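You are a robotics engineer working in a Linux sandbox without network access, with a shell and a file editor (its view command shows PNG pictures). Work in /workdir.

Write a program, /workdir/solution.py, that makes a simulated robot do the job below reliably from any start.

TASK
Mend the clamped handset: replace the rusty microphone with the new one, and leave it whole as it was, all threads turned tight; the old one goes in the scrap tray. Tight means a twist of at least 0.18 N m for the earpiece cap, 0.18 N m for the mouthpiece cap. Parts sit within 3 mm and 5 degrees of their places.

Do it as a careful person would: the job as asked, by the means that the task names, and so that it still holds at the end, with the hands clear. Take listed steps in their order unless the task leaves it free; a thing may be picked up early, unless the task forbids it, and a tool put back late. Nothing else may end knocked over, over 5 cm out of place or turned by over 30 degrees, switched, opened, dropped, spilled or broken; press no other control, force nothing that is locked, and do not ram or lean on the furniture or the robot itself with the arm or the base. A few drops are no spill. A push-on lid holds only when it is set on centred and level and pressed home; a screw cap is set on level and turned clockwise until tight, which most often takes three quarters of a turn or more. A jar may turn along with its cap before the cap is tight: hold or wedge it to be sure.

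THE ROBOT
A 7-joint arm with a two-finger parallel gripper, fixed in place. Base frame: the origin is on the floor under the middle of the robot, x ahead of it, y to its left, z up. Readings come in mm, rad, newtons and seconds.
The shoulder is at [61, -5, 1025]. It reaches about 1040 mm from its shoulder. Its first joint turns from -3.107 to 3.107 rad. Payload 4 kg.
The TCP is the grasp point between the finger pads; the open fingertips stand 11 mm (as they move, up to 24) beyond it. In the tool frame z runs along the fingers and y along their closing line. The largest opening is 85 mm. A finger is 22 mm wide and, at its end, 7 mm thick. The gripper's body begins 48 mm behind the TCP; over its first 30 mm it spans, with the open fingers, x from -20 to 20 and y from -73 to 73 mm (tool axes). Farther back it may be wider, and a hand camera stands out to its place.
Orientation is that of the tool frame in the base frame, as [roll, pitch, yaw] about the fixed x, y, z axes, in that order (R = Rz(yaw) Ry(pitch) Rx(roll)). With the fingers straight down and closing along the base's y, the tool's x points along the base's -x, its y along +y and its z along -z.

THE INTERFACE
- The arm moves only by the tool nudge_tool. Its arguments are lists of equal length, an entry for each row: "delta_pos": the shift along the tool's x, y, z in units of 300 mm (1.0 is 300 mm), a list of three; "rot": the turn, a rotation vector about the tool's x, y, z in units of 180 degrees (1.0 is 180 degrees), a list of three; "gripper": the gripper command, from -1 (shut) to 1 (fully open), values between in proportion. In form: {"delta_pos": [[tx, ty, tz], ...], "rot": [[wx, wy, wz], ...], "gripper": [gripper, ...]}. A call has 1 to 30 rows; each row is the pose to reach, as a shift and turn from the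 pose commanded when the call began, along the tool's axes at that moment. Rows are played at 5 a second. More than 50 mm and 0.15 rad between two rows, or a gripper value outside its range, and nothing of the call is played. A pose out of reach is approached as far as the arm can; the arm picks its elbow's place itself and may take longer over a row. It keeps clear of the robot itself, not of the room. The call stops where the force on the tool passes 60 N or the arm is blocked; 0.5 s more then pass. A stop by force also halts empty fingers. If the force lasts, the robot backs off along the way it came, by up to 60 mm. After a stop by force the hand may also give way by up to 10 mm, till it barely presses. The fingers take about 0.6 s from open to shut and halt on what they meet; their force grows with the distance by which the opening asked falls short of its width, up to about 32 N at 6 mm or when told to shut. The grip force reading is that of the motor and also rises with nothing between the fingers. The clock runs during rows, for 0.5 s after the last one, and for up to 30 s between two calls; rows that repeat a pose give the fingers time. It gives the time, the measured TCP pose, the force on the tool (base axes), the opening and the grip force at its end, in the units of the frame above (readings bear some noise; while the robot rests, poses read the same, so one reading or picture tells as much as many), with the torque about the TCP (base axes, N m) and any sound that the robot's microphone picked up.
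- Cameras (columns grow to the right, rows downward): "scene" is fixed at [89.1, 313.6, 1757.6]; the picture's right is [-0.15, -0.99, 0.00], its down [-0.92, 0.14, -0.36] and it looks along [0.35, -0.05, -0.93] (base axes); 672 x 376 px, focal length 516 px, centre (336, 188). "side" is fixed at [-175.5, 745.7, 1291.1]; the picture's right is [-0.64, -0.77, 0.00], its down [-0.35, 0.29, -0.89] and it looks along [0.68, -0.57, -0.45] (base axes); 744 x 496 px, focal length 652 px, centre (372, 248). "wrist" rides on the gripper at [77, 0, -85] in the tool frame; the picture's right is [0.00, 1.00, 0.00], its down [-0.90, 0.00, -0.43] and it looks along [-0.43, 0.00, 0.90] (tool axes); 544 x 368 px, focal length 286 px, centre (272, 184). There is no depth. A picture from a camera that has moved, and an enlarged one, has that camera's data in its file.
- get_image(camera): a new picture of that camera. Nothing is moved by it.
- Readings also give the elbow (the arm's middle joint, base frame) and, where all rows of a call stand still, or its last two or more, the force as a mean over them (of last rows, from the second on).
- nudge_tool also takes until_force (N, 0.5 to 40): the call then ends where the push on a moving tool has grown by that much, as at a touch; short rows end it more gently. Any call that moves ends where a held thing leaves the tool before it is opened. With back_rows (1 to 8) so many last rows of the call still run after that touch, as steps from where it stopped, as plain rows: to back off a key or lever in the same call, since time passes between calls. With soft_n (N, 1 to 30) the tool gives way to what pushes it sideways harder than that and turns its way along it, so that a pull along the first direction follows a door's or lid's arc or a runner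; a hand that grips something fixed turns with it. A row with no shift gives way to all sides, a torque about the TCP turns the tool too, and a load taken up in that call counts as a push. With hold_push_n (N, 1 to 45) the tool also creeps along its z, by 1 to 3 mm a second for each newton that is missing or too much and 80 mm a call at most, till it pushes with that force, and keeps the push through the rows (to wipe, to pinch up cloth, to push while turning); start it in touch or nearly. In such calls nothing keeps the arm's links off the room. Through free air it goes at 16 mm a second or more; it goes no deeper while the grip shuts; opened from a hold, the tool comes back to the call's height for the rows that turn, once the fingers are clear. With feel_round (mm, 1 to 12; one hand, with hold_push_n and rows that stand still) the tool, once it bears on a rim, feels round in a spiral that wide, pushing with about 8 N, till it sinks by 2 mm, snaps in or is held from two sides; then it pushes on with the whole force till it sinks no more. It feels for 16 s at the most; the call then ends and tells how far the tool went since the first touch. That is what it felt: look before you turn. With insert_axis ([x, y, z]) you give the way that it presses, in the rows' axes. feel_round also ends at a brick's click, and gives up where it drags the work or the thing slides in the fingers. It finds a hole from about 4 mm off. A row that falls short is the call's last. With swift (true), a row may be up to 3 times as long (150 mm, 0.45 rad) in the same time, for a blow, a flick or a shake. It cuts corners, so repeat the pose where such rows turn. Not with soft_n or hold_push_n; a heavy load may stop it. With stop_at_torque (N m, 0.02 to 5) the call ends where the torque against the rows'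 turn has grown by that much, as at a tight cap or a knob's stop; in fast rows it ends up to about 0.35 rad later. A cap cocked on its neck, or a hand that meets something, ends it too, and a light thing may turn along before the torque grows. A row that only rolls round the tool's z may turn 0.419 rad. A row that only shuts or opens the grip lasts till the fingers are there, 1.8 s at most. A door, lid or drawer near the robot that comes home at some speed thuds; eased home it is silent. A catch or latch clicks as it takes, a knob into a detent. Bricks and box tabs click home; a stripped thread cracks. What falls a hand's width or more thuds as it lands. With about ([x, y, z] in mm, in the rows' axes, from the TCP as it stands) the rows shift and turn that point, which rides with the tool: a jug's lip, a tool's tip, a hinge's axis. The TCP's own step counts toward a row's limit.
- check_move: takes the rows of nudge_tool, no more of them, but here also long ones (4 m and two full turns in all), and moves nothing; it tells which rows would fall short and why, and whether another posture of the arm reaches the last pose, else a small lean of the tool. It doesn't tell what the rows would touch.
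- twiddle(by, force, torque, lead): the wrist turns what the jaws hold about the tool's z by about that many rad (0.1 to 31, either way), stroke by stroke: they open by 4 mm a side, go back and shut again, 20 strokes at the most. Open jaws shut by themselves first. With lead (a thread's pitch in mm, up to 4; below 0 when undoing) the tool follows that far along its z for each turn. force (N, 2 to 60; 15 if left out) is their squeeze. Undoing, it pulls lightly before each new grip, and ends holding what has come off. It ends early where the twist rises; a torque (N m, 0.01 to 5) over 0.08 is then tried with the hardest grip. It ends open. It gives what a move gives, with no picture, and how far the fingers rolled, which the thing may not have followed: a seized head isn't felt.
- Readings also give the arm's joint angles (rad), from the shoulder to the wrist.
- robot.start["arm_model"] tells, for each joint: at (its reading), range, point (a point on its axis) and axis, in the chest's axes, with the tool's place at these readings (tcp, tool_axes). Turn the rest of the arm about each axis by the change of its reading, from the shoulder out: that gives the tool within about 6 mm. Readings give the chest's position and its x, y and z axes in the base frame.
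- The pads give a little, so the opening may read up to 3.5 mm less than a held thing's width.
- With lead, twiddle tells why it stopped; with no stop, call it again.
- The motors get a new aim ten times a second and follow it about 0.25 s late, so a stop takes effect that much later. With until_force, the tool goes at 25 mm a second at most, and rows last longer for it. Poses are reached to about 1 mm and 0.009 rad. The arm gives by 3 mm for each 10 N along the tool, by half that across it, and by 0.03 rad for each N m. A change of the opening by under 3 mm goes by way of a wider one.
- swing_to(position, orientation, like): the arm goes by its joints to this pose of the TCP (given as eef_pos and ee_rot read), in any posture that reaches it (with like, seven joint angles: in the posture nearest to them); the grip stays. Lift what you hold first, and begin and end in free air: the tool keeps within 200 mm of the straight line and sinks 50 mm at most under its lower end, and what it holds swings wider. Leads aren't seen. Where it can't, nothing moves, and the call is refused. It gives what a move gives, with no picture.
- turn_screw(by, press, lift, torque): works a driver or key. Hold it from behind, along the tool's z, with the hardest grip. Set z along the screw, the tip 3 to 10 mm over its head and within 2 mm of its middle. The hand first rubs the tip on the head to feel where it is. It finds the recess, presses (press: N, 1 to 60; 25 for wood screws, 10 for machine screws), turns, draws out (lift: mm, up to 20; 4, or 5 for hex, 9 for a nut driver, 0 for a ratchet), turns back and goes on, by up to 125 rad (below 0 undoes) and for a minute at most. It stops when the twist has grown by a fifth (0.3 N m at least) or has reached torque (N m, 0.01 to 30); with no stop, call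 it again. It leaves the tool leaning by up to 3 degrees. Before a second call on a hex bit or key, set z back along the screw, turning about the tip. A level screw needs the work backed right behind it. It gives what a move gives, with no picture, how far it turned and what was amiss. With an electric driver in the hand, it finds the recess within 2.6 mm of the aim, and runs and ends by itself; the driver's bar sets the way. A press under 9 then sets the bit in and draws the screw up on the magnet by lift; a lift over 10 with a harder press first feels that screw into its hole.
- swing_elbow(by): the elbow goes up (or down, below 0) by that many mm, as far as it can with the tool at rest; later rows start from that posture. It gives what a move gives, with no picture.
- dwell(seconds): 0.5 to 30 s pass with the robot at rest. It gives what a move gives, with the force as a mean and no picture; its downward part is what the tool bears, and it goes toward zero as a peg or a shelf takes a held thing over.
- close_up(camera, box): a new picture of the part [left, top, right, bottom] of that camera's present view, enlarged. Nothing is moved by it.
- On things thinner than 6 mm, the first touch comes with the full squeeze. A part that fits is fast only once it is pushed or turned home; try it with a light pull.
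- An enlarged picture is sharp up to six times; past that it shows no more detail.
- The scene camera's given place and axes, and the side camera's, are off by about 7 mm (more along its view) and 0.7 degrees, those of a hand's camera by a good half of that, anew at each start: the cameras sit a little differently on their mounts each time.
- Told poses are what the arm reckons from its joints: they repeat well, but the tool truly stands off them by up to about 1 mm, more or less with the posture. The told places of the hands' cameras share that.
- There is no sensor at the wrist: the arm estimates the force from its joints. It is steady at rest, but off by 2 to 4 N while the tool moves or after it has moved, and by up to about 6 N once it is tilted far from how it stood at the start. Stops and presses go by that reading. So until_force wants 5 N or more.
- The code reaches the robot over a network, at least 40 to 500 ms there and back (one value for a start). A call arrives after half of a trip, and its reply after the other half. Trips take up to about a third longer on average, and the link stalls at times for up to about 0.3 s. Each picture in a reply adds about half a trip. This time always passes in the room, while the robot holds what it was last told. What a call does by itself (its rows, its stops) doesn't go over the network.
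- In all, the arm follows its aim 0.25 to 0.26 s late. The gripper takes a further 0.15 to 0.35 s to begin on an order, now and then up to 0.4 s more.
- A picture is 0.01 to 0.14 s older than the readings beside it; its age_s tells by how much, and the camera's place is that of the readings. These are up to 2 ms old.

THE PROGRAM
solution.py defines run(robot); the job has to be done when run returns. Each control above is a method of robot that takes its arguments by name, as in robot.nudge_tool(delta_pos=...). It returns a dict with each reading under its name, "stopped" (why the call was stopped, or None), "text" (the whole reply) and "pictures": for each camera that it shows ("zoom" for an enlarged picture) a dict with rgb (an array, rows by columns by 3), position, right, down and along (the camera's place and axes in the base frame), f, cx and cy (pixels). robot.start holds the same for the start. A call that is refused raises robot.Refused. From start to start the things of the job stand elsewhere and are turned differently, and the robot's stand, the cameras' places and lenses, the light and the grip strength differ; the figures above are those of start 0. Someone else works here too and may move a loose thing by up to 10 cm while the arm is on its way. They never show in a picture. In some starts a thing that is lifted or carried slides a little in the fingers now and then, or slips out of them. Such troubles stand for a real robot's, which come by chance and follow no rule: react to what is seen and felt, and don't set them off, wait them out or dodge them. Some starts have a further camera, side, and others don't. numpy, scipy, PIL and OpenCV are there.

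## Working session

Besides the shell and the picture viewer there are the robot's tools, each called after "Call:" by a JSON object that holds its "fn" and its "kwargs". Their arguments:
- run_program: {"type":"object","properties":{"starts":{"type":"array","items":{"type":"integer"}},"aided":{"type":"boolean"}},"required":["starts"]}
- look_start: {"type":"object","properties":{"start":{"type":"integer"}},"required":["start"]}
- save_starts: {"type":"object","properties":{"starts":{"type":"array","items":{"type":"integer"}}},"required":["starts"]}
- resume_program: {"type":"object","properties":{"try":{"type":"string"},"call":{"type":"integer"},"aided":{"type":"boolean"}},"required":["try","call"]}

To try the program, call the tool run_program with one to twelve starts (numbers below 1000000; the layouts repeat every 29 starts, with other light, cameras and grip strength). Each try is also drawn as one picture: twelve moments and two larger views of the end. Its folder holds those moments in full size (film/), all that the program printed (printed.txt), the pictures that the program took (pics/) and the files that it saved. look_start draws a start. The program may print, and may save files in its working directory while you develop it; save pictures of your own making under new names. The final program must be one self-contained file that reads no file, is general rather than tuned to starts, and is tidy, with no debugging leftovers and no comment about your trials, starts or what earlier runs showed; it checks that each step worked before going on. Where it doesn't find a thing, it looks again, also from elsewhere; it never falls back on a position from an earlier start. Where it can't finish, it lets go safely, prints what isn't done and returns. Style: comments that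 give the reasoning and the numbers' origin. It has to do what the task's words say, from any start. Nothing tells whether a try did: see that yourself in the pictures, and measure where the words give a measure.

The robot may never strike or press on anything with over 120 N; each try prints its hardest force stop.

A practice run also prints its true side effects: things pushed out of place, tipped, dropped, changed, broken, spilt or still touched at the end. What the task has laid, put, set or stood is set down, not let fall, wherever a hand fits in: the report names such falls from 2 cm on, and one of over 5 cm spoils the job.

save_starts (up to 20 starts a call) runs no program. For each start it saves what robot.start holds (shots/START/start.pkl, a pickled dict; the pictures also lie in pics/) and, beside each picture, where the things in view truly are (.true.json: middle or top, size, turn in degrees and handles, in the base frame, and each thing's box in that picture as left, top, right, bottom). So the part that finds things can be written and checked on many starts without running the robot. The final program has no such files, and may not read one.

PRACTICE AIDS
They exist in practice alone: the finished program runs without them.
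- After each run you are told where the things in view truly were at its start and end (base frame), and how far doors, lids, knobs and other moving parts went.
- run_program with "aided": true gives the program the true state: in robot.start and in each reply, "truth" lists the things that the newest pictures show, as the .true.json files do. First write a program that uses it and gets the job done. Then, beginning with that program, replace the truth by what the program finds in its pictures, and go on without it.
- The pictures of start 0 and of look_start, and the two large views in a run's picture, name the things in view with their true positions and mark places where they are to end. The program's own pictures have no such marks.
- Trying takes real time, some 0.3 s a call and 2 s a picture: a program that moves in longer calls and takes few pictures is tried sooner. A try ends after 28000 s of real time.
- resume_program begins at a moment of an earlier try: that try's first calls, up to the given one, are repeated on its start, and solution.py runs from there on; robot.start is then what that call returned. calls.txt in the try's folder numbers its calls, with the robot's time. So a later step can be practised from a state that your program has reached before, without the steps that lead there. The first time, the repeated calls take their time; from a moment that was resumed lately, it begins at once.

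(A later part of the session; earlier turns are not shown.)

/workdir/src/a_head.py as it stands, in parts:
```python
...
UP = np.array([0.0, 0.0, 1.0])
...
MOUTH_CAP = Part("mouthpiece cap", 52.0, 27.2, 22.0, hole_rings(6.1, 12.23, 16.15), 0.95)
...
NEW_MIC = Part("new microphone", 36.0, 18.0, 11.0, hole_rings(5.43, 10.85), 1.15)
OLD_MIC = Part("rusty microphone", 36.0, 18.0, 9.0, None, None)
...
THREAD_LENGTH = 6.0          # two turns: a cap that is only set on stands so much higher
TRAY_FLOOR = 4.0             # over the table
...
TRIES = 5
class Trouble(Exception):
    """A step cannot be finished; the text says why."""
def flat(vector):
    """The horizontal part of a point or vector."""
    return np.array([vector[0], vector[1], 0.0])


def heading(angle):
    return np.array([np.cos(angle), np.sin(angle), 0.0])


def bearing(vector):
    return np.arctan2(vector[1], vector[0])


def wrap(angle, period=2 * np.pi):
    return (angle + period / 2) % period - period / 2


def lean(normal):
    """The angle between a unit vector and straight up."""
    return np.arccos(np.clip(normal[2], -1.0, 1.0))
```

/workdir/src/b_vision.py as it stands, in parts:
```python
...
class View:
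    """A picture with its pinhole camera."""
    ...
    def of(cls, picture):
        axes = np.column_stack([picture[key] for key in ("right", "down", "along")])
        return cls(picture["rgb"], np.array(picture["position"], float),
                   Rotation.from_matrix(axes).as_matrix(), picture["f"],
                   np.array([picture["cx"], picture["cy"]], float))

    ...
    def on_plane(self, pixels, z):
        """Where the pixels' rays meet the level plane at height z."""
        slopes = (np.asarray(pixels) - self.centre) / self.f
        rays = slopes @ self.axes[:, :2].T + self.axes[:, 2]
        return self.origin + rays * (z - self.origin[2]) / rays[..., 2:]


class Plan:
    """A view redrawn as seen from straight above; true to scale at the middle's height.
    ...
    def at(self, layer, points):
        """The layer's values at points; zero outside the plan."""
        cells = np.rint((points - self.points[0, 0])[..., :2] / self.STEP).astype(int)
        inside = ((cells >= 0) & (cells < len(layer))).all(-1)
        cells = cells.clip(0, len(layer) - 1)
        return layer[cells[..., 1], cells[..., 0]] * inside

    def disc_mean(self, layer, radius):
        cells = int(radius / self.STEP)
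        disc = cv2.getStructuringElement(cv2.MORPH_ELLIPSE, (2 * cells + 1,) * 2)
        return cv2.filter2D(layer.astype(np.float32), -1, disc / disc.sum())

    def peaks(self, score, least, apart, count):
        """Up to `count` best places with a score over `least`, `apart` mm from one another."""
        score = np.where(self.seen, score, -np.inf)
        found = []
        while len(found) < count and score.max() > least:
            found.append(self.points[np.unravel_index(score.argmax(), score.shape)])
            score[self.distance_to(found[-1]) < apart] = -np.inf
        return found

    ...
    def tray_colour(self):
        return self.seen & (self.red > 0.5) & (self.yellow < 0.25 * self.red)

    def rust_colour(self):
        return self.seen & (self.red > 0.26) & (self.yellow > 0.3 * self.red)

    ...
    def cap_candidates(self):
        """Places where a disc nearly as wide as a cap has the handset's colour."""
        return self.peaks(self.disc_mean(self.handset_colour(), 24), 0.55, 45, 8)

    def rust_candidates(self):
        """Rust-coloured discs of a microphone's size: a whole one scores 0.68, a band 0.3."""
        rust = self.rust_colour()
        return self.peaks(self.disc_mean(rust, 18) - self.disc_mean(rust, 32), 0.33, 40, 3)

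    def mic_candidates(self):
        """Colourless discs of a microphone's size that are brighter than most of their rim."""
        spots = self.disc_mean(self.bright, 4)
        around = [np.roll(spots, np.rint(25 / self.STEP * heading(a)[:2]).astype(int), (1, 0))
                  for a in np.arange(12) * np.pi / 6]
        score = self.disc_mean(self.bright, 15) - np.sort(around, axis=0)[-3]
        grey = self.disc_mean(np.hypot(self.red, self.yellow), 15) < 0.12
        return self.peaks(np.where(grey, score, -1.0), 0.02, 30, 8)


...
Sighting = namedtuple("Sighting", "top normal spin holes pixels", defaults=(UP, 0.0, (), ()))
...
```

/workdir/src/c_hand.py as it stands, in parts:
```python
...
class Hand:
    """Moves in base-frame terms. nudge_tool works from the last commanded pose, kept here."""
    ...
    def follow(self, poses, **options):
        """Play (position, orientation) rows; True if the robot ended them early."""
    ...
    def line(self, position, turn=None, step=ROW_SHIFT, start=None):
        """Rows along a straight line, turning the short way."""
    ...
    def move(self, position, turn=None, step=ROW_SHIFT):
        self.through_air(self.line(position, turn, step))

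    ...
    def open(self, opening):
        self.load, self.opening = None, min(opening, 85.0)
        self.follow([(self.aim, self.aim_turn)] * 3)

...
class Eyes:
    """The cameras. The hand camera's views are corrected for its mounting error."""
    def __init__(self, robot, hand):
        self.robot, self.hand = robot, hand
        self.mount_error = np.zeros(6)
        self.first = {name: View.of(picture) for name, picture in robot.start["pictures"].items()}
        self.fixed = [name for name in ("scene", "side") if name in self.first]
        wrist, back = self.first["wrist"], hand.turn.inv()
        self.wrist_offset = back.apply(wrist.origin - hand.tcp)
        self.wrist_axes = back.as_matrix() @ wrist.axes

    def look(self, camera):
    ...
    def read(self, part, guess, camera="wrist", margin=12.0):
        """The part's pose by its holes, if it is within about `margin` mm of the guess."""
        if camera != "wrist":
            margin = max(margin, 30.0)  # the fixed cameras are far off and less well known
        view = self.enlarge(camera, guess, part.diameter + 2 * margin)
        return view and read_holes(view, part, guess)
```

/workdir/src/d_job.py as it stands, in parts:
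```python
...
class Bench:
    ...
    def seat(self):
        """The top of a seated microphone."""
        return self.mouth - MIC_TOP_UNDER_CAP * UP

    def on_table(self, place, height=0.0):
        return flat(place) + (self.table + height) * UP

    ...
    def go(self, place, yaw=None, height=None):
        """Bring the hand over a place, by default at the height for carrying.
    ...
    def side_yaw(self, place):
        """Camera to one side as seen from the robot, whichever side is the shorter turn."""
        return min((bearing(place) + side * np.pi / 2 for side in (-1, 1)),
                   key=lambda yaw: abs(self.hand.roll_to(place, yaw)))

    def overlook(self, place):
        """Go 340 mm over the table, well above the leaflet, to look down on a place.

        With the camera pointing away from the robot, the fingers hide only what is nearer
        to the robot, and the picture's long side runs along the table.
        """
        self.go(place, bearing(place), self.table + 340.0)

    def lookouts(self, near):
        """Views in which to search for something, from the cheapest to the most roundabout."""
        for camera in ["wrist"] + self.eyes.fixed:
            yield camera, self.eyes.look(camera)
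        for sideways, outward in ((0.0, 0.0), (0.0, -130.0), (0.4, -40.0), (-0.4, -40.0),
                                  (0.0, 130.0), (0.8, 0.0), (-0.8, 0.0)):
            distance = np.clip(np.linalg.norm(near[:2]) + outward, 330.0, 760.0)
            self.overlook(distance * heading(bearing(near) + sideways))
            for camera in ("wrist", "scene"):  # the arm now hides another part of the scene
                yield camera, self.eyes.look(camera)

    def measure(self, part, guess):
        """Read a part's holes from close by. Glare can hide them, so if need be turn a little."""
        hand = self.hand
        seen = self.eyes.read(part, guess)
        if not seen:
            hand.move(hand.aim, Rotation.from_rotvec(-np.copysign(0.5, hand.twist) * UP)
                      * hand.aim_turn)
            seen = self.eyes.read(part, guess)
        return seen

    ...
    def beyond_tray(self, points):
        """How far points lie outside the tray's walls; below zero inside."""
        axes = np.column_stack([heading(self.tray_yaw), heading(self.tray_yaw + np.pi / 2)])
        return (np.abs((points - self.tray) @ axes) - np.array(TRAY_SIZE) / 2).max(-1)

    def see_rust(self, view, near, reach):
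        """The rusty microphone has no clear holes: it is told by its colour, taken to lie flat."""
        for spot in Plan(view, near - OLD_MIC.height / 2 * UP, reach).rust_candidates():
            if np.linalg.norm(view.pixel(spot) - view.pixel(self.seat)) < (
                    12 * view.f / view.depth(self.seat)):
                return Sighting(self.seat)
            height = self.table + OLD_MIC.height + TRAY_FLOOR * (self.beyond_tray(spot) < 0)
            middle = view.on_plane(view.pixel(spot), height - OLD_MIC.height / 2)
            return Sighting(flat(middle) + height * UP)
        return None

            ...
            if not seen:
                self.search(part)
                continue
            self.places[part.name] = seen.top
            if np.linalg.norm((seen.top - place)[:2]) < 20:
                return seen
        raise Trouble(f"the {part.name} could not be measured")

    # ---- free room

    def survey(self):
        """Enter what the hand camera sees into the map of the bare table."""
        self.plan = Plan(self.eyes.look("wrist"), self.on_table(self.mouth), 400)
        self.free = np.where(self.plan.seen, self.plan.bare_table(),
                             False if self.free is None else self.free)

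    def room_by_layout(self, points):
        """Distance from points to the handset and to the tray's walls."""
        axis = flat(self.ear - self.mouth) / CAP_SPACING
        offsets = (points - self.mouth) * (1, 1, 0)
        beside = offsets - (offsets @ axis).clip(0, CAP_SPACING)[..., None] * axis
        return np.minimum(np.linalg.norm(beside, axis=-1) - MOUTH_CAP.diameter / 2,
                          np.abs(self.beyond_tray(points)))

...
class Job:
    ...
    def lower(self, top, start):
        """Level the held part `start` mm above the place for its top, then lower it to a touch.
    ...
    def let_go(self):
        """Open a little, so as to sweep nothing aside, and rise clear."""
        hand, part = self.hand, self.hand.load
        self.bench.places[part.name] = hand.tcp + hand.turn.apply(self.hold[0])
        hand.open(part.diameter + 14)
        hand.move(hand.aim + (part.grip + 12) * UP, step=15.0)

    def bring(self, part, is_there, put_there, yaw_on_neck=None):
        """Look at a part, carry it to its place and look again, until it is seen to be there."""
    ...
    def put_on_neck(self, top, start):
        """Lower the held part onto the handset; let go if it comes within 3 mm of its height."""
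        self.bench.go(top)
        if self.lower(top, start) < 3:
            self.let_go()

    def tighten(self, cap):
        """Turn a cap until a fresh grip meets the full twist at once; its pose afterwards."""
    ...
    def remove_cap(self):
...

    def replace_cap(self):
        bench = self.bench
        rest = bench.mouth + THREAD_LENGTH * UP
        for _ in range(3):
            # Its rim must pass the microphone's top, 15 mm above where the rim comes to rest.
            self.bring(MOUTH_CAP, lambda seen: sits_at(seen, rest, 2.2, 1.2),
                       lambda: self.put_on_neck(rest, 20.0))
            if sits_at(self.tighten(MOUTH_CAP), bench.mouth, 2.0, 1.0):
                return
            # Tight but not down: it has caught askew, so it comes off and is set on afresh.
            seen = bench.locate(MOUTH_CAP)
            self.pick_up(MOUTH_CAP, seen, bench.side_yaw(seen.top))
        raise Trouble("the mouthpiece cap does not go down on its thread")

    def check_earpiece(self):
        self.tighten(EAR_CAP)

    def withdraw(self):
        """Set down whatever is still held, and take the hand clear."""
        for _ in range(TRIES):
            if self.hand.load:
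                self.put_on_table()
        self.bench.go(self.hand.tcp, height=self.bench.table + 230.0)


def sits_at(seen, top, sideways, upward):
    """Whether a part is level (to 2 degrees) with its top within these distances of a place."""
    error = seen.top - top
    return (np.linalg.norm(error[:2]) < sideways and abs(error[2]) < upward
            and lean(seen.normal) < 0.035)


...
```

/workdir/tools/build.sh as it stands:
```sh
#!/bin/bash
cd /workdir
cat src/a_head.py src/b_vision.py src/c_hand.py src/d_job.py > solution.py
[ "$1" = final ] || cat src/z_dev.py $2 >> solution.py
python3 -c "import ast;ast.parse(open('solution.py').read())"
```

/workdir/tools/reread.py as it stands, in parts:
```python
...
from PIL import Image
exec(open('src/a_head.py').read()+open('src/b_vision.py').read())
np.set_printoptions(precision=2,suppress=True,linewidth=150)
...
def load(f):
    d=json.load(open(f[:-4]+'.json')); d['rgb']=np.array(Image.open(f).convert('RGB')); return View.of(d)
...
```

```bash
cd /workdir && ls runs/012_start5/pics | tail -40 && grep -n -A60 '#66 ' runs/012_start5/printed.txt | cut -c1-200 | head -90
```

```text
068_wrist.json
068_wrist.png
080_wrist.json
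080_wrist.png
091_wrist.json
091_wrist.png
092_wrist.json
092_wrist.png
093_scene.json
093_scene.png
094_side.json
094_side.png
096_wrist.json
096_wrist.png
097_wrist.json
097_wrist.png
098_scene.json
098_scene.png
100_wrist.json
100_wrist.png
101_wrist.json
101_wrist.png
102_scene.json
102_scene.png
103_side.json
103_side.png
105_wrist.json
105_wrist.png
106_wrist.json
106_wrist.png
107_scene.json
107_scene.png
108_side.json
108_side.png
110_wrist.json
110_wrist.png
111_wrist.json
111_wrist.png
112_scene.json
112_scene.png
95:   #66 nudge t164.4 p[618.2, 413.4, 841.4] y0.442 w36.0 g42.8 Fz-1.2 Tz-0.25 j7 -0.213 {'until_force': 6.0}  
96-      TRUE rusty microphone [619.0, 413.0, 818.0] -45.0 0
97-   #67 nudge t167.2 p[303.2, 459.6, 866.8] y0.44 w36.0 g42.6 Fz0.6 Tz-0.19 j7 -0.689   
98-      TRUE rusty microphone [304.0, 460.0, 844.0] -45.0 0
99-   #68 get_image {'camera': 'wrist'}
100-   #69 nudge t169.4 p[334.2, 476.7, 866.9] y0.438 w36.0 g42.8 Fz0.4 Tz-0.08 j7 -0.651   
101-      TRUE rusty microphone [335.0, 477.0, 844.0] -45.0 0
102-   #70 nudge t171.0 p[333.2, 475.9, 805.4] y0.438 w36.0 g43.1 Fz-0.9 Tz-0.12 j7 -0.658   
103-      TRUE rusty microphone [334.0, 476.0, 782.0] -45.0 0
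104-   #71 nudge t174.9 p[333.4, 476.5, 776.0] y0.438 w36.0 g43.0 Fz0.9 Tz-0.11 j7 -0.66 {'until_force': 6.0} stopped in row 15: the force on the tool changed by as much as was asked; the commanded po
105-      TRUE rusty microphone [334.0, 476.0, 753.0] -45.0 0
106-   #72 nudge t176.4 p[333.9, 477.7, 775.8] y0.438 w36.0 g43.2 Fz1.0 Tz-0.13 j7 -0.66 {'until_force': 6.0} stopped in row 3: the force on the tool changed by as much as was asked; the commanded pos
107-      TRUE rusty microphone [335.0, 478.0, 753.0] -45.0 0
108-   #73 nudge t177.9 p[333.9, 477.4, 775.7] y0.438 w36.0 g42.4 Fz0.9 Tz-0.17 j7 -0.66 {'until_force': 6.0} stopped in row 3: the force on the tool changed by as much as was asked; the commanded pos
109-      TRUE rusty microphone [335.0, 477.0, 753.0] -45.0 0
110-   #74 nudge t179.8 p[333.9, 477.4, 775.8] y0.438 w50.4 g0.1 Fz0.3 Tz-0.12 j7 -0.66   
111-   #75 nudge t181.2 p[333.5, 477.6, 796.5] y0.438 w50.4 g0.2 Fz0.0 Tz-0.07 j7 -0.658   
112-   #76 nudge t185.1 p[333.9, 477.8, 866.8] y-0.611 w50.4 g0.0 Fz0.7 Tz-0.03 j7 -1.559   
113-   #77 get_image {'camera': 'wrist'}
114-   #78 get_image {'camera': 'wrist'}
115-   #79 get_image {'camera': 'scene'}
116-   #80 get_image {'camera': 'side'}
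117-   #81 nudge t190.1 p[394.3, 727.6, 867.6] y-0.498 w50.4 g0.1 Fz-0.2 Tz-0.09 j7 -1.611   
118-   #82 get_image {'camera': 'wrist'}
119-   #83 get_image {'camera': 'wrist'}
120-   #84 get_image {'camera': 'scene'}
121-   #85 nudge t194.6 p[329.9, 493.7, 867.2] y-0.585 w50.4 g0.2 Fz1.2 Tz-0.1 j7 -1.557   
122-   #86 get_image {'camera': 'wrist'}
123-   #87 get_image {'camera': 'wrist'}
124-   #88 get_image {'camera': 'scene'}
125-   #89 get_image {'camera': 'side'}
126-   #90 nudge t198.2 p[332.4, 472.6, 867.1] y-0.607 w50.4 g0.2 Fz1.6 Tz-0.05 j7 -1.55   
127-   #91 get_image {'camera': 'wrist'}
128-   #92 get_image {'camera': 'wrist'}
129-   #93 get_image {'camera': 'scene'}
130-   #94 get_image {'camera': 'side'}
131-   #95 nudge t203.2 p[396.4, 722.2, 866.3] y-0.499 w50.4 g0.0 Fz1.1 Tz-0.13 j7 -1.606   
132-   #96 get_image {'camera': 'wrist'}
133-   #97 get_image {'camera': 'wrist'}
134-   #98 get_image {'camera': 'scene'}
135-Stopped: the rusty microphone could not be measured. Not done: put the rusty microphone in the scrap tray; seat the new microphone; screw the mouthpiece cap on tight; make sure that the earpiece c
136-   #99 nudge t206.8 p[396.8, 721.8, 970.0] y-0.493 w50.4 g0.1 Fz1.8 Tz-0.23 j7 -1.597   
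```

```bash
cd /workdir && ls runs/012_start5/pics | grep png | tr '\n' ' '; cat tools/mont.py; python3 tools/mont.py /tmp/m.png 2 runs/012_start5/pics/{068,080,091,092}_wrist.png
```

```text
000_scene.png 000_side.png 000_wrist.png 001_wrist.png 002_scene.png 003_zoom.png 006_zoom.png 008_zoom.png 010_zoom.png 013_zoom.png 015_zoom.png 019_zoom.png 021_zoom.png 024_wrist.png 025_wrist.png 026_zoom.png 027_scene.png 028_zoom.png 030_wrist.png 031_wrist.png 032_wrist.png 033_zoom.png 035_zoom.png 037_zoom.png 040_zoom.png 053_wrist.png 054_zoom.png 057_zoom.png 060_zoom.png 065_zoom.png 067_wrist.png 068_wrist.png 080_wrist.png 091_wrist.png 092_wrist.png 093_scene.png 094_side.png 096_wrist.png 097_wrist.png 098_scene.png 100_wrist.png 101_wrist.png 102_scene.png 103_side.png 105_wrist.png 106_wrist.png 107_scene.png 108_side.png 110_wrist.png 111_wrist.png 112_scene.png import sys, numpy as np
from PIL import Image, ImageDraw
out=sys.argv[1]; cols=int(sys.argv[2]); fs=sys.argv[3:]
ims=[Image.open(f).convert('RGB') for f in fs]
w=max(i.width for i in ims); h=max(i.height for i in ims)
rows=(len(ims)+cols-1)//cols
M=Image.new('RGB',(w*cols,h*rows))
for k,i in enumerate(ims):
    M.paste(i,(k%cols*w,k//cols*h)); ImageDraw.Draw(M).text((k%cols*w+3,k//cols*h+3),fs[k].split('/')[-1],fill=(255,255,0))
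M.save(out)
```

View /tmp/m.png

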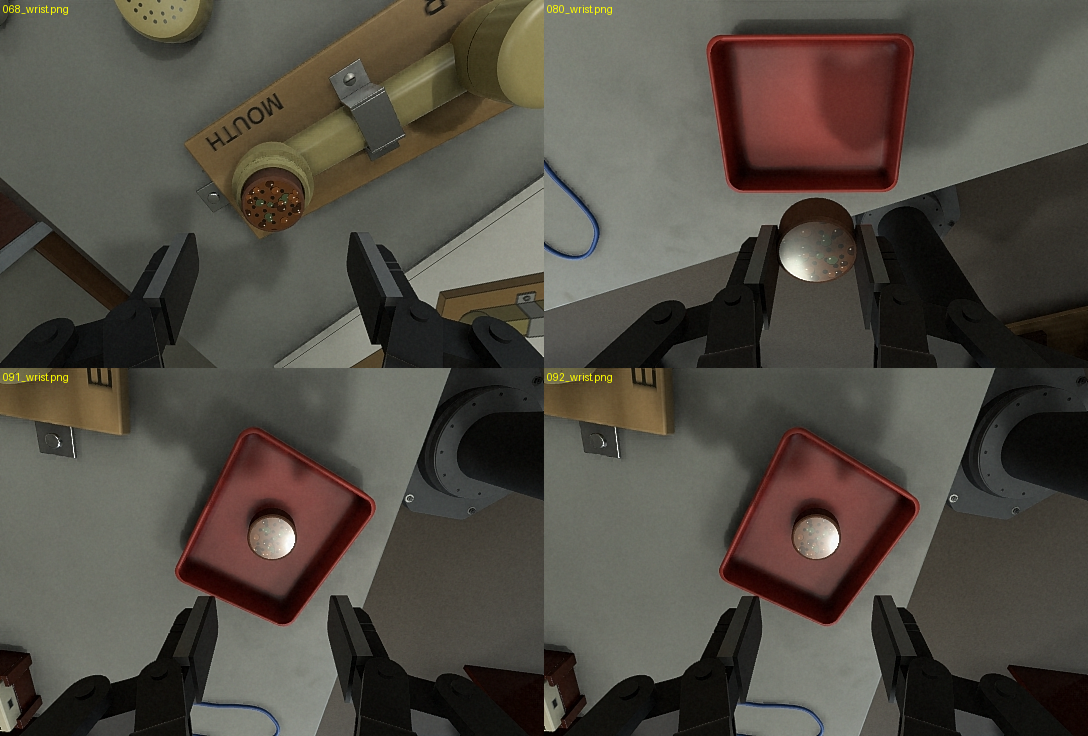

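```bash
cd /workdir && python3 - <<'E'
import re
p='src/b_vision.py'; s=open(p).read()
old=s[s.index('    def rust_candidates(self):'):s.index('    def mic_candidates(self):')]
new='''    def rust_candidates(self):
        """Rust-coloured discs of a microphone's size: a whole one scores 0.68, a band 0.3.

        Glare can turn the rusty top white; in the tray it then still shows as a gap in the red.
        """
        enclosed = cv2.morphologyEx(self.tray_colour().astype(np.uint8), cv2.MORPH_CLOSE,
                                    self.disc(26), borderValue=0)
        rust = self.rust_colour() | (self.seen & (enclosed > 0) & (self.red < 0.3))
        return self.peaks(self.disc_mean(rust, 18) - self.disc_mean(rust, 32), 0.33, 40, 5)

'''
s=s.replace(old,new)
old=s[s.index('    def disc_mean(self, layer, radius):'):s.index('    def peaks(')]
new='''    def disc(self, radius):
        return cv2.getStructuringElement(cv2.MORPH_ELLIPSE, (2 * int(radius / self.STEP) + 1,) * 2)

    def disc_mean(self, layer, radius):
        disc = self.disc(radius)
        return cv2.filter2D(layer.astype(np.float32), -1, disc / disc.sum())

'''
s=s.replace(old,new)
open(p,'w').write(s)
E
cat > tools/rust.py <<'E'
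"""rust candidates in all logged wrist pictures of the given runs"""
import sys, glob, json, numpy as np
from PIL import Image
exec(open('/workdir/src/a_head.py').read()+open('/workdir/src/b_vision.py').read())
np.set_printoptions(precision=0, suppress=True)
for run in sys.argv[1:]:
    print(run)
    for f in sorted(glob.glob(run+'/pics/*_wrist.png')):
        d=json.load(open(f[:-4]+'.json')); d['rgb']=np.array(Image.open(f).convert('RGB'))
        v=View.of(d)
        pl=Plan(v, flat(v.origin)+749*UP, 300)
        enclosed = cv2.morphologyEx(pl.tray_colour().astype(np.uint8), cv2.MORPH_CLOSE, pl.disc(26), borderValue=0)
        rust = pl.rust_colour() | (pl.seen & (enclosed > 0) & (pl.red < 0.3))
        sc=pl.disc_mean(rust, 18) - pl.disc_mean(rust, 32)
        c=pl.peaks(sc,0.25,40,5)
        print('  ',f[-13:-10], v.origin, [(tuple(int(x) for x in p[:2]), round(float(pl.at(sc,p)),2)) for p in c])
E
head -c 600 runs/012_start5/pics/091_wrist.json; echo; python3 tools/rust.py runs/012_start5 runs/012_start2
```

```text
{"position": [397.1, 433.7, 952.1], "right": [-0.5729, -0.8196, 0.0015], "down": [-0.7403, 0.5182, 0.4285], "along": [-0.352, 0.2444, -0.9036], "f": 286.5, "cx": 272.0, "cy": 184.0, "age_s": 0.039}
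runs/012_start5
   000 [  30.  446. 1116.] []
   001 [  30.  446. 1116.] []
   024 [ 667.  445. 1178.] []
   025 [ 667.  445. 1178.] []
   030 [ 548.  465. 1165.] []
   031 [ 548.  465. 1164.] []
   032 [ 548.  465. 1165.] []
   053 [449. 312. 952.] [((693, 205), 0.44), ((667, 125), 0.36), ((703, 107), 0.26)]
   067 [543. 396. 952.] [((785, 289), 0.44), ((745, 251), 0.43), ((641, 421), 0.31)]
   068 [543. 396. 952.] [((785, 289), 0.44), ((745, 251), 0.43), ((641, 421), 0.31)]
   080 [372. 492. 952.] [((262, 437), 0.34)]
   091 [397. 434. 952.] [((327, 481), 0.63)]
   092 [397. 434. 952.] [((327, 481), 0.63)]
   096 [452. 669. 947.] [((413, 810), 0.26), ((365, 766), 0.26)]
   097 [452. 669. 947.] [((365, 764), 0.31), ((421, 820), 0.3)]
   100 [394. 451. 952.] [((328, 479), 0.64)]
   101 [394. 451. 952.] [((328, 481), 0.64)]
   105 [396. 428. 952.] [((328, 482), 0.64)]
   106 [396. 428. 952.] [((327, 480), 0.63)]
   110 [453. 664. 947.] [((421, 818), 0.28), ((367, 766), 0.28)]
   111 [454. 664. 947.] [((363, 764), 0.3), ((401, 798), 0.27)]
runs/012_start2
   000 [ 180.  381. 1130.] []
   001 [ 180.  381. 1130.] [((261, 651), 0.27)]
   024 [ 577.  346. 1166.] []
   025 [ 577.  346. 1166.] []
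   028 [ 442.  364. 1165.] []
   029 [ 442.  364. 1165.] []
   030 [ 442.  364. 1165.] []
   057 [253. 322. 952.] [((395, 52), 0.38)]
   071 [441. 338. 952.] [((567, 73), 0.36), ((527, 297), 0.34), ((531, 37), 0.32)]
   072 [441. 338. 952.] [((569, 73), 0.36), ((527, 297), 0.34), ((531, 37), 0.31)]
   081 [451. 215. 952.] [((292, -85), 0.49), ((338, 180), 0.4), ((318, 138), 0.25)]
   090 [449. 126. 953.] [((416, 199), 0.64)]
   091 [449. 126. 953.] [((416, 199), 0.63)]
   095 [552. 365. 953.] []
   119 [286. 244. 952.] [((425, 188), 0.59)]
```

```bash
cd /workdir && python3 - <<'E'
p='src/b_vision.py'; s=open(p).read()
s=s.replace('''Rust-coloured discs of a microphone's size: a whole one scores 0.68, a band 0.3.''','''Rust-coloured discs of a microphone's size: a whole one scores 0.68, a band 0.35.''')
s=s.replace("self.disc_mean(rust, 32), 0.33, 40, 5)","self.disc_mean(rust, 32), 0.42, 40, 5)")
open(p,'w').write(s)

p='src/d_job.py'; s=open(p).read()
old=s[s.index('    def lookouts(self, near):'):s.index('    def measure(self, part, guess):')]
new='''    def lookouts(self, near, cameras=("wrist", "scene", "side")):
        """Views in which to search for something, from the cheapest to the most roundabout."""
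        cameras = [camera for camera in cameras if camera in self.eyes.first]
        for camera in cameras:
            yield camera, self.eyes.look(camera)
        for sideways, outward in ((0.0, 0.0), (0.0, -130.0), (0.4, -40.0), (-0.4, -40.0),
                                  (0.0, 130.0), (0.8, 0.0), (-0.8, 0.0)):
            distance = np.clip(np.linalg.norm(near[:2]) + outward, 330.0, 760.0)
            self.overlook(distance * heading(bearing(near) + sideways))
            for camera in cameras[:2]:  # the arm now hides another part of the scene
                yield camera, self.eyes.look(camera)

'''
s=s.replace(old,new)

old=s[s.index('    def see_rust(self, view, near, reach):'):s.index('    # ---- free room')]
new='''    def find_rust(self, near):
        """The rusty microphone has no clear holes: it is told by its colour, taken to lie flat.

        Glare can wash the colour out, but not in views from all sides.
        """
        for _, view in self.lookouts(near, ["wrist"]):
            for spot in Plan(view, near - OLD_MIC.height / 2 * UP, 250).rust_candidates():
                pixel = view.pixel(spot)
                if np.linalg.norm((view.on_plane(pixel, self.seat[2]) - self.seat)[:2]) < 12:
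                    return Sighting(self.seat)
                height = self.table + OLD_MIC.height + TRAY_FLOOR * (self.beyond_tray(spot) < 0)
                middle = view.on_plane(pixel, height - OLD_MIC.height / 2)
                # Rugs and furniture can be as brown: it must lie in the tray, beside the
                # handset or amid bare table.
                if (self.beyond_tray(middle) < 0 or self.room_by_layout(middle) < 25
                        or self.plan.at(self.plan.disc_mean(self.free, 45), middle) > 0.25):
                    return Sighting(flat(middle) + height * UP)
        raise Trouble(f"the {OLD_MIC.name} was not found")

    def search(self, part):
        """Search the table round the place where a part was last; note its rough place."""
        near = self.on_table(self.places.get(part.name, self.mouth), part.height)
        for camera, view in self.lookouts(near):
            plan = Plan(view, near, 450)
            for guess in plan.mic_candidates() if part is NEW_MIC else plan.cap_candidates():
                if part is NEW_MIC and np.linalg.norm(guess - self.places[OLD_MIC.name]) < 25:
                    continue  # in glare the rusty one could pass for new
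                seen = self.eyes.read(part, guess, camera)
                # It may lie on the handset; a drawing on the leaflet is steeper or seems far.
                if seen and -40 < seen.top[2] - near[2] < 90 and lean(seen.normal) < 0.6:
                    self.places[part.name] = seen.top
                    return
        raise Trouble(f"the {part.name} was not found")

    def locate(self, part):
        """Go over a part and measure it from there, searching if it is not where it was."""
        for _ in range(TRIES):
            place = self.places[part.name]
            # The leaflet stands on the far side: keep the camera away from there.
            self.go(place, self.side_yaw(place) if abs(self.hand.twist) < 1.0 else None)
            seen = self.find_rust(place) if part is OLD_MIC else self.measure(part, place)
            if not seen:
                self.search(part)
                continue
            self.places[part.name] = seen.top
            if np.linalg.norm((seen.top - place)[:2]) < 20 or part is OLD_MIC:
                return seen
        raise Trouble(f"the {part.name} could not be measured")

'''
s=s.replace(old,new)

old=s[s.index('    def replace_cap(self):'):s.index('    def check_earpiece(self):')]
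new='''    def replace_cap(self):
        bench = self.bench
        rest = bench.mouth + THREAD_LENGTH * UP
        for _ in range(3):
            # Its rim must pass the microphone's top, 15 mm above where the rim comes to rest.
            self.bring(MOUTH_CAP, lambda seen: sits_at(seen, rest, 2.2, 1.2),
                       lambda: self.put_on_neck(rest, 20.0))
            if sits_at(self.tighten(MOUTH_CAP), bench.mouth, 2.0, 1.0):
                return
            self.remove_cap()  # tight but not down: it has caught askew, and is set on afresh
        raise Trouble("the mouthpiece cap does not go down on its thread")

'''
s=s.replace(old,new)
open(p,'w').write(s)

p='src/c_hand.py'; s=open(p).read()
s=s.replace('''        self.fixed = [name for name in ("scene", "side") if name in self.first]\n''','')
open(p,'w').write(s)
E
grep -n "fixed" src/*.py; tools/build.sh
```

```text
src/c_hand.py:225:            margin = max(margin, 30.0)  # the fixed cameras are far off and less well known
```

```bash
cd /workdir && python3 - <<'E'
p='src/d_job.py'; s=open(p).read()
old=s[s.index('    def withdraw(self):'):s.index('def sits_at(')]
new='''    def withdraw(self):
        """Set whatever is still held back down where it was taken, and take the hand clear."""
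        hand, bench = self.hand, self.bench
        if hand.load:
            place = bench.places[hand.load.name]
            bench.go(place)
            self.lower(place, 25.0)
            self.let_go()
        bench.go(hand.tcp, height=bench.table + 230.0)


'''
s=s.replace(old,new)
open(p,'w').write(s)
E
cat > src/z_dev.py <<'E'


# ---- development logging only
np.set_printoptions(precision=2, suppress=True, linewidth=200)
_run = run
_print = print
_file = open('log.txt', 'w')
def _log(*a):
    _print(*a, file=_file); _file.flush()
def print(*a):
    _log(*a)
    if not str(a[0]).startswith('Done'): _print(*a)
class _Log:
    def __init__(s, robot):
        s.r = robot; s.start = robot.start; s.Refused = robot.Refused; s.n = 0; s.last = {}; s.t = 0; s.w = 85
    def __getattr__(s, name):
        def call(**kw):
            r = getattr(s.r, name)(**kw); s.n += 1
            if 'eef_pos' in r:
                s.t = r['time']
                extra = {k: v for k, v in r.items() if k in ('fingers rolled', 'strokes') or 'sound' in k or 'reach' in k or 'heard' in k}
                opt = {k: v for k, v in kw.items() if k not in ('delta_pos', 'rot', 'gripper')}
                _log(f"   #{s.n} {name[:5]} t{r['time']} p{r['eef_pos']} y{r['ee_rot'][2]} w{r['gripper_width']} g{r['grasp_force']} Fz{r['force'][2]} Tz{r['torque'][2]} j7 {r['joint angles'][6]}", opt or '', (r['stopped'] or '')[:90], extra or '')
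                known = ('time','eef_pos','ee_rot','force','mean force','torque','gripper_width','grasp_force','joint','elbow','chest','stopped','fingers','strokes')
                for l in r['text'].splitlines():
                    if not l.startswith(known): _log('      TEXT', l[:200])
            else:
                _log(f"   #{s.n} {name} {kw}")
            for t in r.get('truth') or []:
                if 'centre' in t and ('micro' in t['name'] or 'piece' in t['name'] or 'tray' in t['name']):
                    v = (t['centre'], t.get('yaw'), t.get('tilt'))
                    if s.last.get(t['name']) != v:
                        s.last[t['name']] = v; _log('      TRUE', t['name'], *v)
            return r
        return call
_read = Eyes.read
def _logged_read(self, part, guess, *a, **k):
    s = _read(self, part, guess, *a, **k)
    _log('      read', part.name, guess, '->', s and (s.top, np.degrees(s.normal[:2]), round(float(np.degrees(wrap(s.spin, np.pi/3))), 1), len(s.holes)))
    return s
Eyes.read = _logged_read
_count = {}
def _trace(cls, name):
    f = getattr(cls, name)
    def g(self, *a, **k):
        key = name + ''.join(':' + x.name.split()[0] for x in a if isinstance(x, Part))
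        _count[key] = _count.get(key, 0) + 1
        _log('  >', key)
        r = f(self, *a, **k)
        _log('  <', key, r.top if isinstance(r, Sighting) else r)
        return r
    setattr(cls, name, g)
for _n in ('search', 'locate', 'find_rust', 'find_tray', 'parking_spot', 'overlook'): _trace(Bench, _n)
for _n in ('pick_up', 'lower', 'tighten'): _trace(Job, _n)
def run(robot):
    import traceback
    log = _Log(robot)
    try:
        _run(log)
    except Exception:
        print('CRASH', traceback.format_exc()[-900:])
        log.dwell(seconds=2); log.get_image(camera='wrist'); log.get_image(camera='scene')
    print(f't={log.t} calls={log.n}', ' '.join(f'{k}={v}' for k, v in _count.items()))
E
cat > src/z_drop.py <<'E'

# ---- development: let go of each part once in mid-carry, to exercise the recovery
_travel = Hand.travel
_drops = {MOUTH_CAP.name: [1, 0, 1], OLD_MIC.name: [1], NEW_MIC.name: [1]}
_rng = None
def _dropping_travel(self, position, yaw, clear):
    global _rng
    _rng = _rng or np.random.default_rng(int(abs(self.robot.start['eef_pos'][1]) * 10) + SEED)
    part = self.load
    if part and np.linalg.norm((position - self.aim)[:2]) > 50 and _drops[part.name] and _drops[part.name].pop(0):
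        share = _rng.uniform(0.0, 1.0)
        self.move(flat(self.aim) + clear * UP)
        rows = self.line(self.aim + flat(position - self.aim) * share)
        back = self.aim_turn.inv()
        n = len(rows)
        rows += rows[-1:] * 3
        grips = [-1.0] * max(0, n - 2) + [(part.diameter + 12) / 42.5 - 1] * (len(rows) - max(0, n - 2))
        self.reply = self.robot.nudge_tool(delta_pos=[(back.apply(p - self.aim) / 300.0).tolist() for p, _ in rows], rot=[[0, 0, 0]] * len(rows), gripper=grips)
        self.aim = rows[-1][0]
        print('DROP', part.name, round(share, 2), self.tcp)
        self.follow([(self.aim, self.aim_turn)] * 3)
    return _travel(self, position, yaw, clear)
Hand.travel = _dropping_travel
SEED = 0
E
tools/build.sh
```

```text
(no output)
```

Call:
{"fn": "run_program", "kwargs": {"starts": [5,17,25,22], "aided": true}}

```text
start 5: the program ran to its end; ended at 377 s after 147 calls; force stops 0; side effects: none; picture: runs/013_start5/film.png
truly, at the start (base frame, mm): new microphone middle [551.0, 212.0, 749.0], turned -1.0 degrees; earpiece cap middle [513.0, 520.0, 802.0], turned -45.0 degrees; mouthpiece cap middle [619.0, 414.0, 803.0], turned -45.0 degrees; scrap tray top [335.0, 478.0, 744.0], turned 115.0 degrees; scrap tray middle [335.0, 478.0, 755.0], turned -65.0 degrees; blue lead middle [193.0, 674.0, 742.0]; green lead middle [105.0, 763.0, 742.0]
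truly, at the end (base frame, mm): new microphone middle [619.0, 413.0, 802.0], turned 12.0 degrees; earpiece cap middle [513.0, 520.0, 802.0], turned -51.0 degrees; mouthpiece cap middle [619.0, 414.0, 803.0], turned 16.0 degrees; rusty microphone middle [335.0, 478.0, 753.0], turned -45.0 degrees; scrap tray top [335.0, 478.0, 744.0], turned 115.0 degrees; handset leaflet middle [723.0, 656.0, 873.0], turned -29.0 degrees; scrap tray middle [335.0, 478.0, 755.0], turned -65.0 degrees; pocket router middle [378.0, 809.0, 768.0], turned -45.0 degrees; blue plug middle [295.0, 737.0, 744.0], turned -45.0 degrees; television power button middle [761.0, 831.0, 1060.0], slid to -0.0 (shut 0.0, open 2.0); blue lead middle [193.0, 674.0, 742.0]; blue plug middle [256.0, 776.0, 744.0], turned -45.0 degrees
truly, parts that move: television power button slides from 0 (shut) to 2 (open) mm: -0 at the start, -0 to -0 on the way, -0 at the end
t=376.9 calls=147 overlook=2 find_tray=1 search:new=1 parking_spot=2 locate:mouthpiece=7 pick_up:mouthpiece=2 lower=4 locate:rusty=2 find_rust=2 pick_up:rusty=1 locate:new=2 pick_up:new=1 tighten:mouthpiece=1 tighten:earpiece=1 locate:earpiece=2

start 17: the program ran to its end; ended at 380 s after 167 calls; force stops 0; side effects: none; picture: runs/013_start17/film.png
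truly, at the start (base frame, mm): new microphone middle [708.0, 309.0, 749.0], turned 108.0 degrees; earpiece cap middle [513.0, 449.0, 802.0], turned -45.0 degrees; mouthpiece cap middle [619.0, 343.0, 803.0], turned -45.0 degrees; scrap tray top [439.0, 342.0, 744.0], turned -37.0 degrees; blue lead middle [193.0, 603.0, 742.0]; scrap tray middle [439.0, 342.0, 755.0], turned 143.0 degrees; blue plug middle [295.0, 666.0, 744.0], turned -45.0 degrees; green lead middle [105.0, 692.0, 742.0]; blue plug middle [256.0, 706.0, 744.0], turned -45.0 degrees
truly, at the end (base frame, mm): new microphone middle [618.0, 344.0, 802.0], turned 114.0 degrees; earpiece cap middle [513.0, 449.0, 802.0], turned -52.0 degrees; mouthpiece cap middle [619.0, 343.0, 803.0], turned 32.0 degrees; rusty microphone middle [439.0, 341.0, 753.0], turned -48.0 degrees; scrap tray top [439.0, 342.0, 744.0], turned -37.0 degrees; scrap tray middle [439.0, 342.0, 755.0], turned 143.0 degrees; handset leaflet middle [737.0, 583.0, 873.0], turned -37.0 degrees; pocket router middle [378.0, 738.0, 768.0], turned -45.0 degrees; blue plug middle [295.0, 666.0, 744.0], turned -45.0 degrees; television power button middle [761.0, 761.0, 1060.0], slid to -0.0 (shut 0.0, open 2.0); blue lead middle [193.0, 603.0, 742.0]; blue plug middle [256.0, 706.0, 744.0], turned -45.0 degrees
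truly, parts that move: television power button slides from 0 (shut) to 2 (open) mm: -0 at the start, -0 to -0 on the way, -0 at the end
t=379.4 calls=167 overlook=2 find_tray=1 search:new=1 parking_spot=2 locate:mouthpiece=7 pick_up:mouthpiece=2 lower=4 locate:rusty=2 find_rust=2 pick_up:rusty=1 locate:new=2 pick_up:new=1 tighten:mouthpiece=1 tighten:earpiece=1 locate:earpiece=2

start 25: the program ran to its end; ended at 355 s after 159 calls; force stops 0; side effects: none; picture: runs/013_start25/film.png
truly, at the start (base frame, mm): new microphone middle [567.0, 513.0, 749.0], turned -28.0 degrees; earpiece cap middle [442.0, 520.0, 802.0], turned -45.0 degrees; mouthpiece cap middle [548.0, 414.0, 803.0], turned -45.0 degrees; scrap tray top [410.0, 326.0, 744.0], turned -84.0 degrees; scrap tray middle [410.0, 326.0, 755.0], turned 96.0 degrees; handset leaflet middle [659.0, 646.0, 873.0], turned -41.0 degrees
truly, at the end (base frame, mm): new microphone middle [548.0, 413.0, 802.0], turned -20.0 degrees; earpiece cap middle [442.0, 520.0, 802.0], turned -52.0 degrees; mouthpiece cap middle [548.0, 414.0, 803.0], turned -12.0 degrees; rusty microphone middle [410.0, 326.0, 753.0], turned -45.0 degrees; scrap tray top [410.0, 326.0, 744.0], turned -84.0 degrees; handset leaflet middle [659.0, 646.0, 873.0], turned -41.0 degrees; scrap tray middle [410.0, 326.0, 755.0], turned 96.0 degrees; pocket router middle [307.0, 809.0, 768.0], turned -45.0 degrees; blue plug middle [225.0, 737.0, 744.0], turned -45.0 degrees; blue lead middle [122.0, 674.0, 742.0]; blue plug middle [185.0, 776.0, 744.0], turned -45.0 degrees
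t=354.6 calls=159 overlook=2 find_tray=1 search:new=1 parking_spot=2 locate:mouthpiece=7 pick_up:mouthpiece=2 lower=4 locate:rusty=2 find_rust=2 pick_up:rusty=1 locate:new=2 pick_up:new=1 tighten:mouthpiece=1 tighten:earpiece=1 locate:earpiece=2

start 22: the program ran to its end; ended at 458 s after 199 calls; force stops 0; side effects: none; picture: runs/013_start22/film.png
truly, at the start (base frame, mm): new microphone middle [492.0, 377.0, 749.0], turned 25.0 degrees; earpiece cap middle [407.0, 343.0, 802.0], turned -45.0 degrees; mouthpiece cap middle [513.0, 237.0, 803.0], turned -45.0 degrees; scrap tray top [317.0, 195.0, 744.0], turned 130.0 degrees; scrap tray middle [317.0, 195.0, 755.0], turned -50.0 degrees; handset leaflet middle [634.0, 492.0, 873.0], turned -35.0 degrees
truly, at the end (base frame, mm): new microphone middle [513.0, 237.0, 802.0], turned 23.0 degrees; earpiece cap middle [407.0, 343.0, 802.0], turned -48.0 degrees; mouthpiece cap middle [513.0, 237.0, 803.0], turned 40.0 degrees; rusty microphone middle [315.0, 191.0, 753.0], turned 154.0 degrees; scrap tray top [316.0, 193.0, 744.0], turned 130.0 degrees; scrap tray middle [316.0, 193.0, 755.0], turned -50.0 degrees; handset leaflet middle [634.0, 492.0, 873.0], turned -35.0 degrees; pocket router middle [272.0, 632.0, 768.0], turned -45.0 degrees; blue plug middle [189.0, 560.0, 744.0], turned -45.0 degrees; television power button middle [655.0, 654.0, 1060.0], slid to -0.0 (shut 0.0, open 2.0); blue lead middle [87.0, 497.0, 742.0]; blue plug middle [150.0, 599.0, 744.0], turned -45.0 degrees
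truly, parts that move: television power button slides from 0 (shut) to 2 (open) mm: -0 at the start, -0 to -0 on the way, -0 at the end
the rusty microphone slipped out of the fingers; looking for it
the rusty microphone slipped out of the fingers; looking for it
t=457.9 calls=199 overlook=3 find_tray=1 search:new=1 parking_spot=2 locate:mouthpiece=7 pick_up:mouthpiece=2 lower=4 locate:rusty=4 find_rust=4 pick_up:rusty=3 locate:new=2 pick_up:new=1 tighten:mouthpiece=1 tighten:earpiece=1 locate:earpiece=2
```

```bash
cd /workdir && ls runs/013_start22; awk '/locate:rusty/{f=1} /locate:new/{f=0} f' runs/013_start22/log.txt | cut -c1-220
```

```text
calls.txt
film
film.png
log.txt
pics
printed.txt
solution.py
  > locate:rusty
   #80 nudge t160.9 p[511.9, 237.9, 866.0] y-2.95 w66.8 g0.0 Fz-0.3 Tz-0.06 j7 2.407   
  > find_rust
   #81 get_image {'camera': 'wrist'}
  < find_rust [512.36 236.69 810.41]
  < locate:rusty [512.36 236.69 810.41]
   #82 get_image {'camera': 'wrist'}
  > pick_up:rusty
   #83 nudge t168.3 p[511.6, 236.3, 843.0] y0.7 w58.8 g0.1 Fz-0.8 Tz0.03 j7 0.162   
   #84 nudge t170.4 p[511.6, 237.0, 825.9] y0.7 w58.8 g0.2 Fz0.8 Tz-0.06 j7 0.159 {'until_force': 6.0}  
   #85 nudge t171.8 p[512.2, 237.1, 823.9] y0.7 w58.8 g0.0 Fz0.5 Tz-0.03 j7 0.159   
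   #86 nudge t174.2 p[512.2, 237.0, 824.2] y0.7 w35.7 g27.5 Fz0.1 Tz-0.02 j7 0.159   
      TRUE rusty microphone [512.0, 237.0, 802.0] -45.0 0
   #87 nudge t176.2 p[511.8, 236.7, 840.3] y0.7 w35.7 g27.2 Fz-1.3 Tz-0.02 j7 0.161 {'until_force': 6.0}  
      TRUE rusty microphone [512.0, 237.0, 818.0] -45.0 0
  < pick_up:rusty True
   #88 nudge t178.4 p[349.6, 187.5, 866.8] y0.7 w0.0 g19.6 Fz-1.9 Tz-0.03 j7 0.079  stopped in row 7: the held thing left the tool; the commanded pose is now the measured one 
      TRUE rusty microphone [368.0, 265.0, 749.0] 147.0 0
      TRUE scrap tray [316.0, 193.0, 755.0] -50.0 0
the rusty microphone slipped out of the fingers; looking for it
   #89 nudge t179.9 p[351.7, 187.5, 866.7] y0.7 w0.0 g19.8 Fz-0.6 Tz-0.03 j7 0.079   
   #90 nudge t182.5 p[351.7, 187.5, 866.7] y0.7 w85.0 g0.1 Fz-0.4 Tz-0.05 j7 0.079   
  > locate:rusty
   #91 nudge t186.5 p[351.5, 188.0, 866.7] y2.063 w85.0 g0.0 Fz0.4 Tz-0.05 j7 1.271   
  > find_rust
   #92 get_image {'camera': 'wrist'}
  < find_rust [369.6  265.5  757.41]
  < locate:rusty [369.6  265.5  757.41]
   #93 get_image {'camera': 'wrist'}
   #94 get_image {'camera': 'wrist'}
  > pick_up:rusty
   #95 nudge t194.1 p[371.6, 265.4, 790.1] y-2.519 w58.4 g0.0 Fz1.1 Tz0.02 j7 2.452   
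   #96 nudge t196.1 p[371.6, 265.1, 772.6] y-2.519 w58.1 g0.0 Fz1.6 Tz0.08 j7 2.45 {'until_force': 6.0}  
   #97 nudge t197.4 p[372.0, 265.1, 775.2] y-2.519 w58.4 g0.1 Fz-0.1 Tz0.07 j7 2.452   
   #98 nudge t199.5 p[371.8, 265.1, 775.1] y-2.519 w36.0 g27.7 Fz0.1 Tz0.03 j7 2.454   
      TRUE rusty microphone [369.0, 263.0, 749.0] 147.0 0
  < pick_up:rusty True
   #99 nudge t201.8 p[370.6, 263.2, 867.1] y-2.838 w0.0 g20.5 Fz-0.5 Tz-0.07 j7 2.316  stopped in row 7: the held thing left the tool; the commanded pose is now the measured one 
      TRUE rusty microphone [360.0, 274.0, 749.0] 153.0 0
the rusty microphone slipped out of the fingers; looking for it
   #100 nudge t203.4 p[370.4, 262.9, 865.5] y-2.838 w0.0 g20.8 Fz0.3 Tz-0.02 j7 2.316   
   #101 nudge t205.7 p[370.5, 263.0, 865.7] y-2.838 w84.7 g0.0 Fz-0.4 Tz-0.04 j7 2.316   
  > locate:rusty
   #102 nudge t207.3 p[370.5, 263.0, 865.7] y-2.838 w84.7 g0.1 Fz-0.4 Tz-0.05 j7 2.316   
  > find_rust
   #103 get_image {'camera': 'wrist'}
  < find_rust [360.6  275.2  757.41]
  < locate:rusty [360.6  275.2  757.41]
   #104 get_image {'camera': 'wrist'}
   #105 get_image {'camera': 'wrist'}
  > pick_up:rusty
   #106 nudge t212.2 p[359.8, 275.2, 789.1] y-2.454 w58.1 g0.1 Fz0.3 Tz-0.08 j7 2.459   
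   #107 nudge t214.2 p[360.4, 275.1, 772.2] y-2.454 w58.1 g0.1 Fz0.9 Tz0.03 j7 2.429 {'until_force': 6.0}  
   #108 nudge t215.5 p[360.7, 275.1, 770.6] y-2.456 w58.1 g0.1 Fz1.1 Tz0.01 j7 2.426   
   #109 nudge t216.8 p[360.6, 275.0, 771.6] y-2.456 w58.1 g0.1 Fz0.2 Tz-0.02 j7 2.428   
   #110 nudge t218.9 p[360.6, 275.0, 771.7] y-2.456 w35.7 g27.1 Fz0.8 Tz-0.04 j7 2.428   
  < pick_up:rusty True
   #111 nudge t225.9 p[351.0, 240.7, 865.6] y0.061 w35.7 g27.9 Fz0.7 Tz0.09 j7 -0.471   
      TRUE rusty microphone [353.0, 241.0, 843.0] -63.0 0
   #112 nudge t230.7 p[345.2, 217.7, 866.0] y-2.442 w35.7 g27.9 Fz-0.8 Tz0.01 j7 -2.489   
      TRUE rusty microphone [344.0, 217.0, 843.0] 154.0 1
   #113 get_image {'camera': 'wrist'}
      TRUE rusty microphone [344.0, 217.0, 843.0] 154.0 0
   #114 nudge t233.0 p[316.4, 192.6, 866.1] y-2.44 w35.7 g28.2 Fz-0.6 Tz-0.14 j7 -2.489   
      TRUE rusty microphone [315.0, 192.0, 844.0] 154.0 0
  > lower
   #115 nudge t234.8 p[315.8, 191.5, 805.4] y-2.442 w35.7 g28.1 Fz0.0 Tz-0.01 j7 -2.292   
      TRUE rusty microphone [315.0, 191.0, 783.0] 154.0 1
   #116 nudge t238.4 p[315.7, 192.0, 775.9] y-2.442 w35.7 g27.6 Fz1.7 Tz0.06 j7 -2.189 {'until_force': 6.0} stopped in row 14: the force on the tool changed by as much as was asked; the commanded po 
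      TRUE rusty microphone [315.0, 191.0, 753.0] 154.0 0
   #117 nudge t239.8 p[315.8, 192.4, 775.9] y-2.442 w35.7 g27.5 Fz2.0 Tz0.11 j7 -2.19 {'until_force': 6.0} stopped in row 2: the force on the tool changed by as much as was asked; the commanded pos 
      TRUE rusty microphone [315.0, 192.0, 753.0] 154.0 0
  < lower 0.20028281004817927
   #118 nudge t241.7 p[315.8, 192.4, 775.9] y-2.442 w50.4 g0.0 Fz0.9 Tz0.14 j7 -2.19   
      TRUE rusty microphone [315.0, 191.0, 753.0] 154.0 0
   #119 nudge t243.2 p[316.3, 192.0, 796.9] y-2.442 w50.4 g0.2 Fz-1.4 Tz-0.09 j7 -2.264   
  > locate:rusty
   #120 nudge t245.1 p[315.7, 192.8, 866.2] y-2.356 w50.4 g0.0 Fz0.0 Tz0.02 j7 -2.426   
  > find_rust
   #121 get_image {'camera': 'wrist'}
  < find_rust [315.94 192.56 761.41]
  < locate:rusty [315.94 192.56 761.41]
   #122 get_image {'camera': 'wrist'}
Done: put the rusty microphone in the scrap tray
```

```bash
cd /workdir && ls runs/013_start22/pics | grep wrist.png | tr '\n' ' '; sed -n 85,125p runs/013_start22/calls.txt | cut -c1-100
```

```text
000_wrist.png 001_wrist.png 025_wrist.png 026_wrist.png 029_wrist.png 030_wrist.png 032_wrist.png 063_wrist.png 082_wrist.png 096_wrist.png 097_wrist.png 109_wrist.png 110_wrist.png 111_wrist.png 122_wrist.png 123_wrist.png 124_wrist.png 134_wrist.png 143_wrist.png 144_wrist.png 147_wrist.png 173_wrist.png 85 171.8 s nudge_tool
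86 174.2 s nudge_tool
87 176.2 s nudge_tool
88 178.4 s nudge_tool
89 179.9 s nudge_tool
90 182.5 s nudge_tool
91 186.5 s nudge_tool
92 186.9 s get_image
93 187.7 s get_image
94 188.6 s get_image
95 194.1 s nudge_tool
96 196.1 s nudge_tool
97 197.4 s nudge_tool
98 199.5 s nudge_tool
99 201.8 s nudge_tool
100 203.4 s nudge_tool
101 205.7 s nudge_tool
102 207.3 s nudge_tool
103 207.7 s get_image
104 208.4 s get_image
105 209.2 s get_image
106 212.2 s nudge_tool
107 214.2 s nudge_tool
108 215.5 s nudge_tool
109 216.8 s nudge_tool
110 218.9 s nudge_tool
111 225.9 s nudge_tool
112 230.7 s nudge_tool
113 231.1 s get_image
114 233.0 s nudge_tool
115 234.8 s nudge_tool
116 238.4 s nudge_tool
117 239.8 s nudge_tool
118 241.7 s nudge_tool
119 243.2 s nudge_tool
120 245.1 s nudge_tool
121 245.5 s get_image
122 246.4 s get_image
123 249.5 s nudge_tool
124 250.0 s close_up
125 250.7 s get_image
```

```bash
cd /workdir && python3 tools/mont.py /tmp/m.png 2 runs/013_start22/pics/{109,122,134,143}_wrist.png
```

```text
(no output)
```

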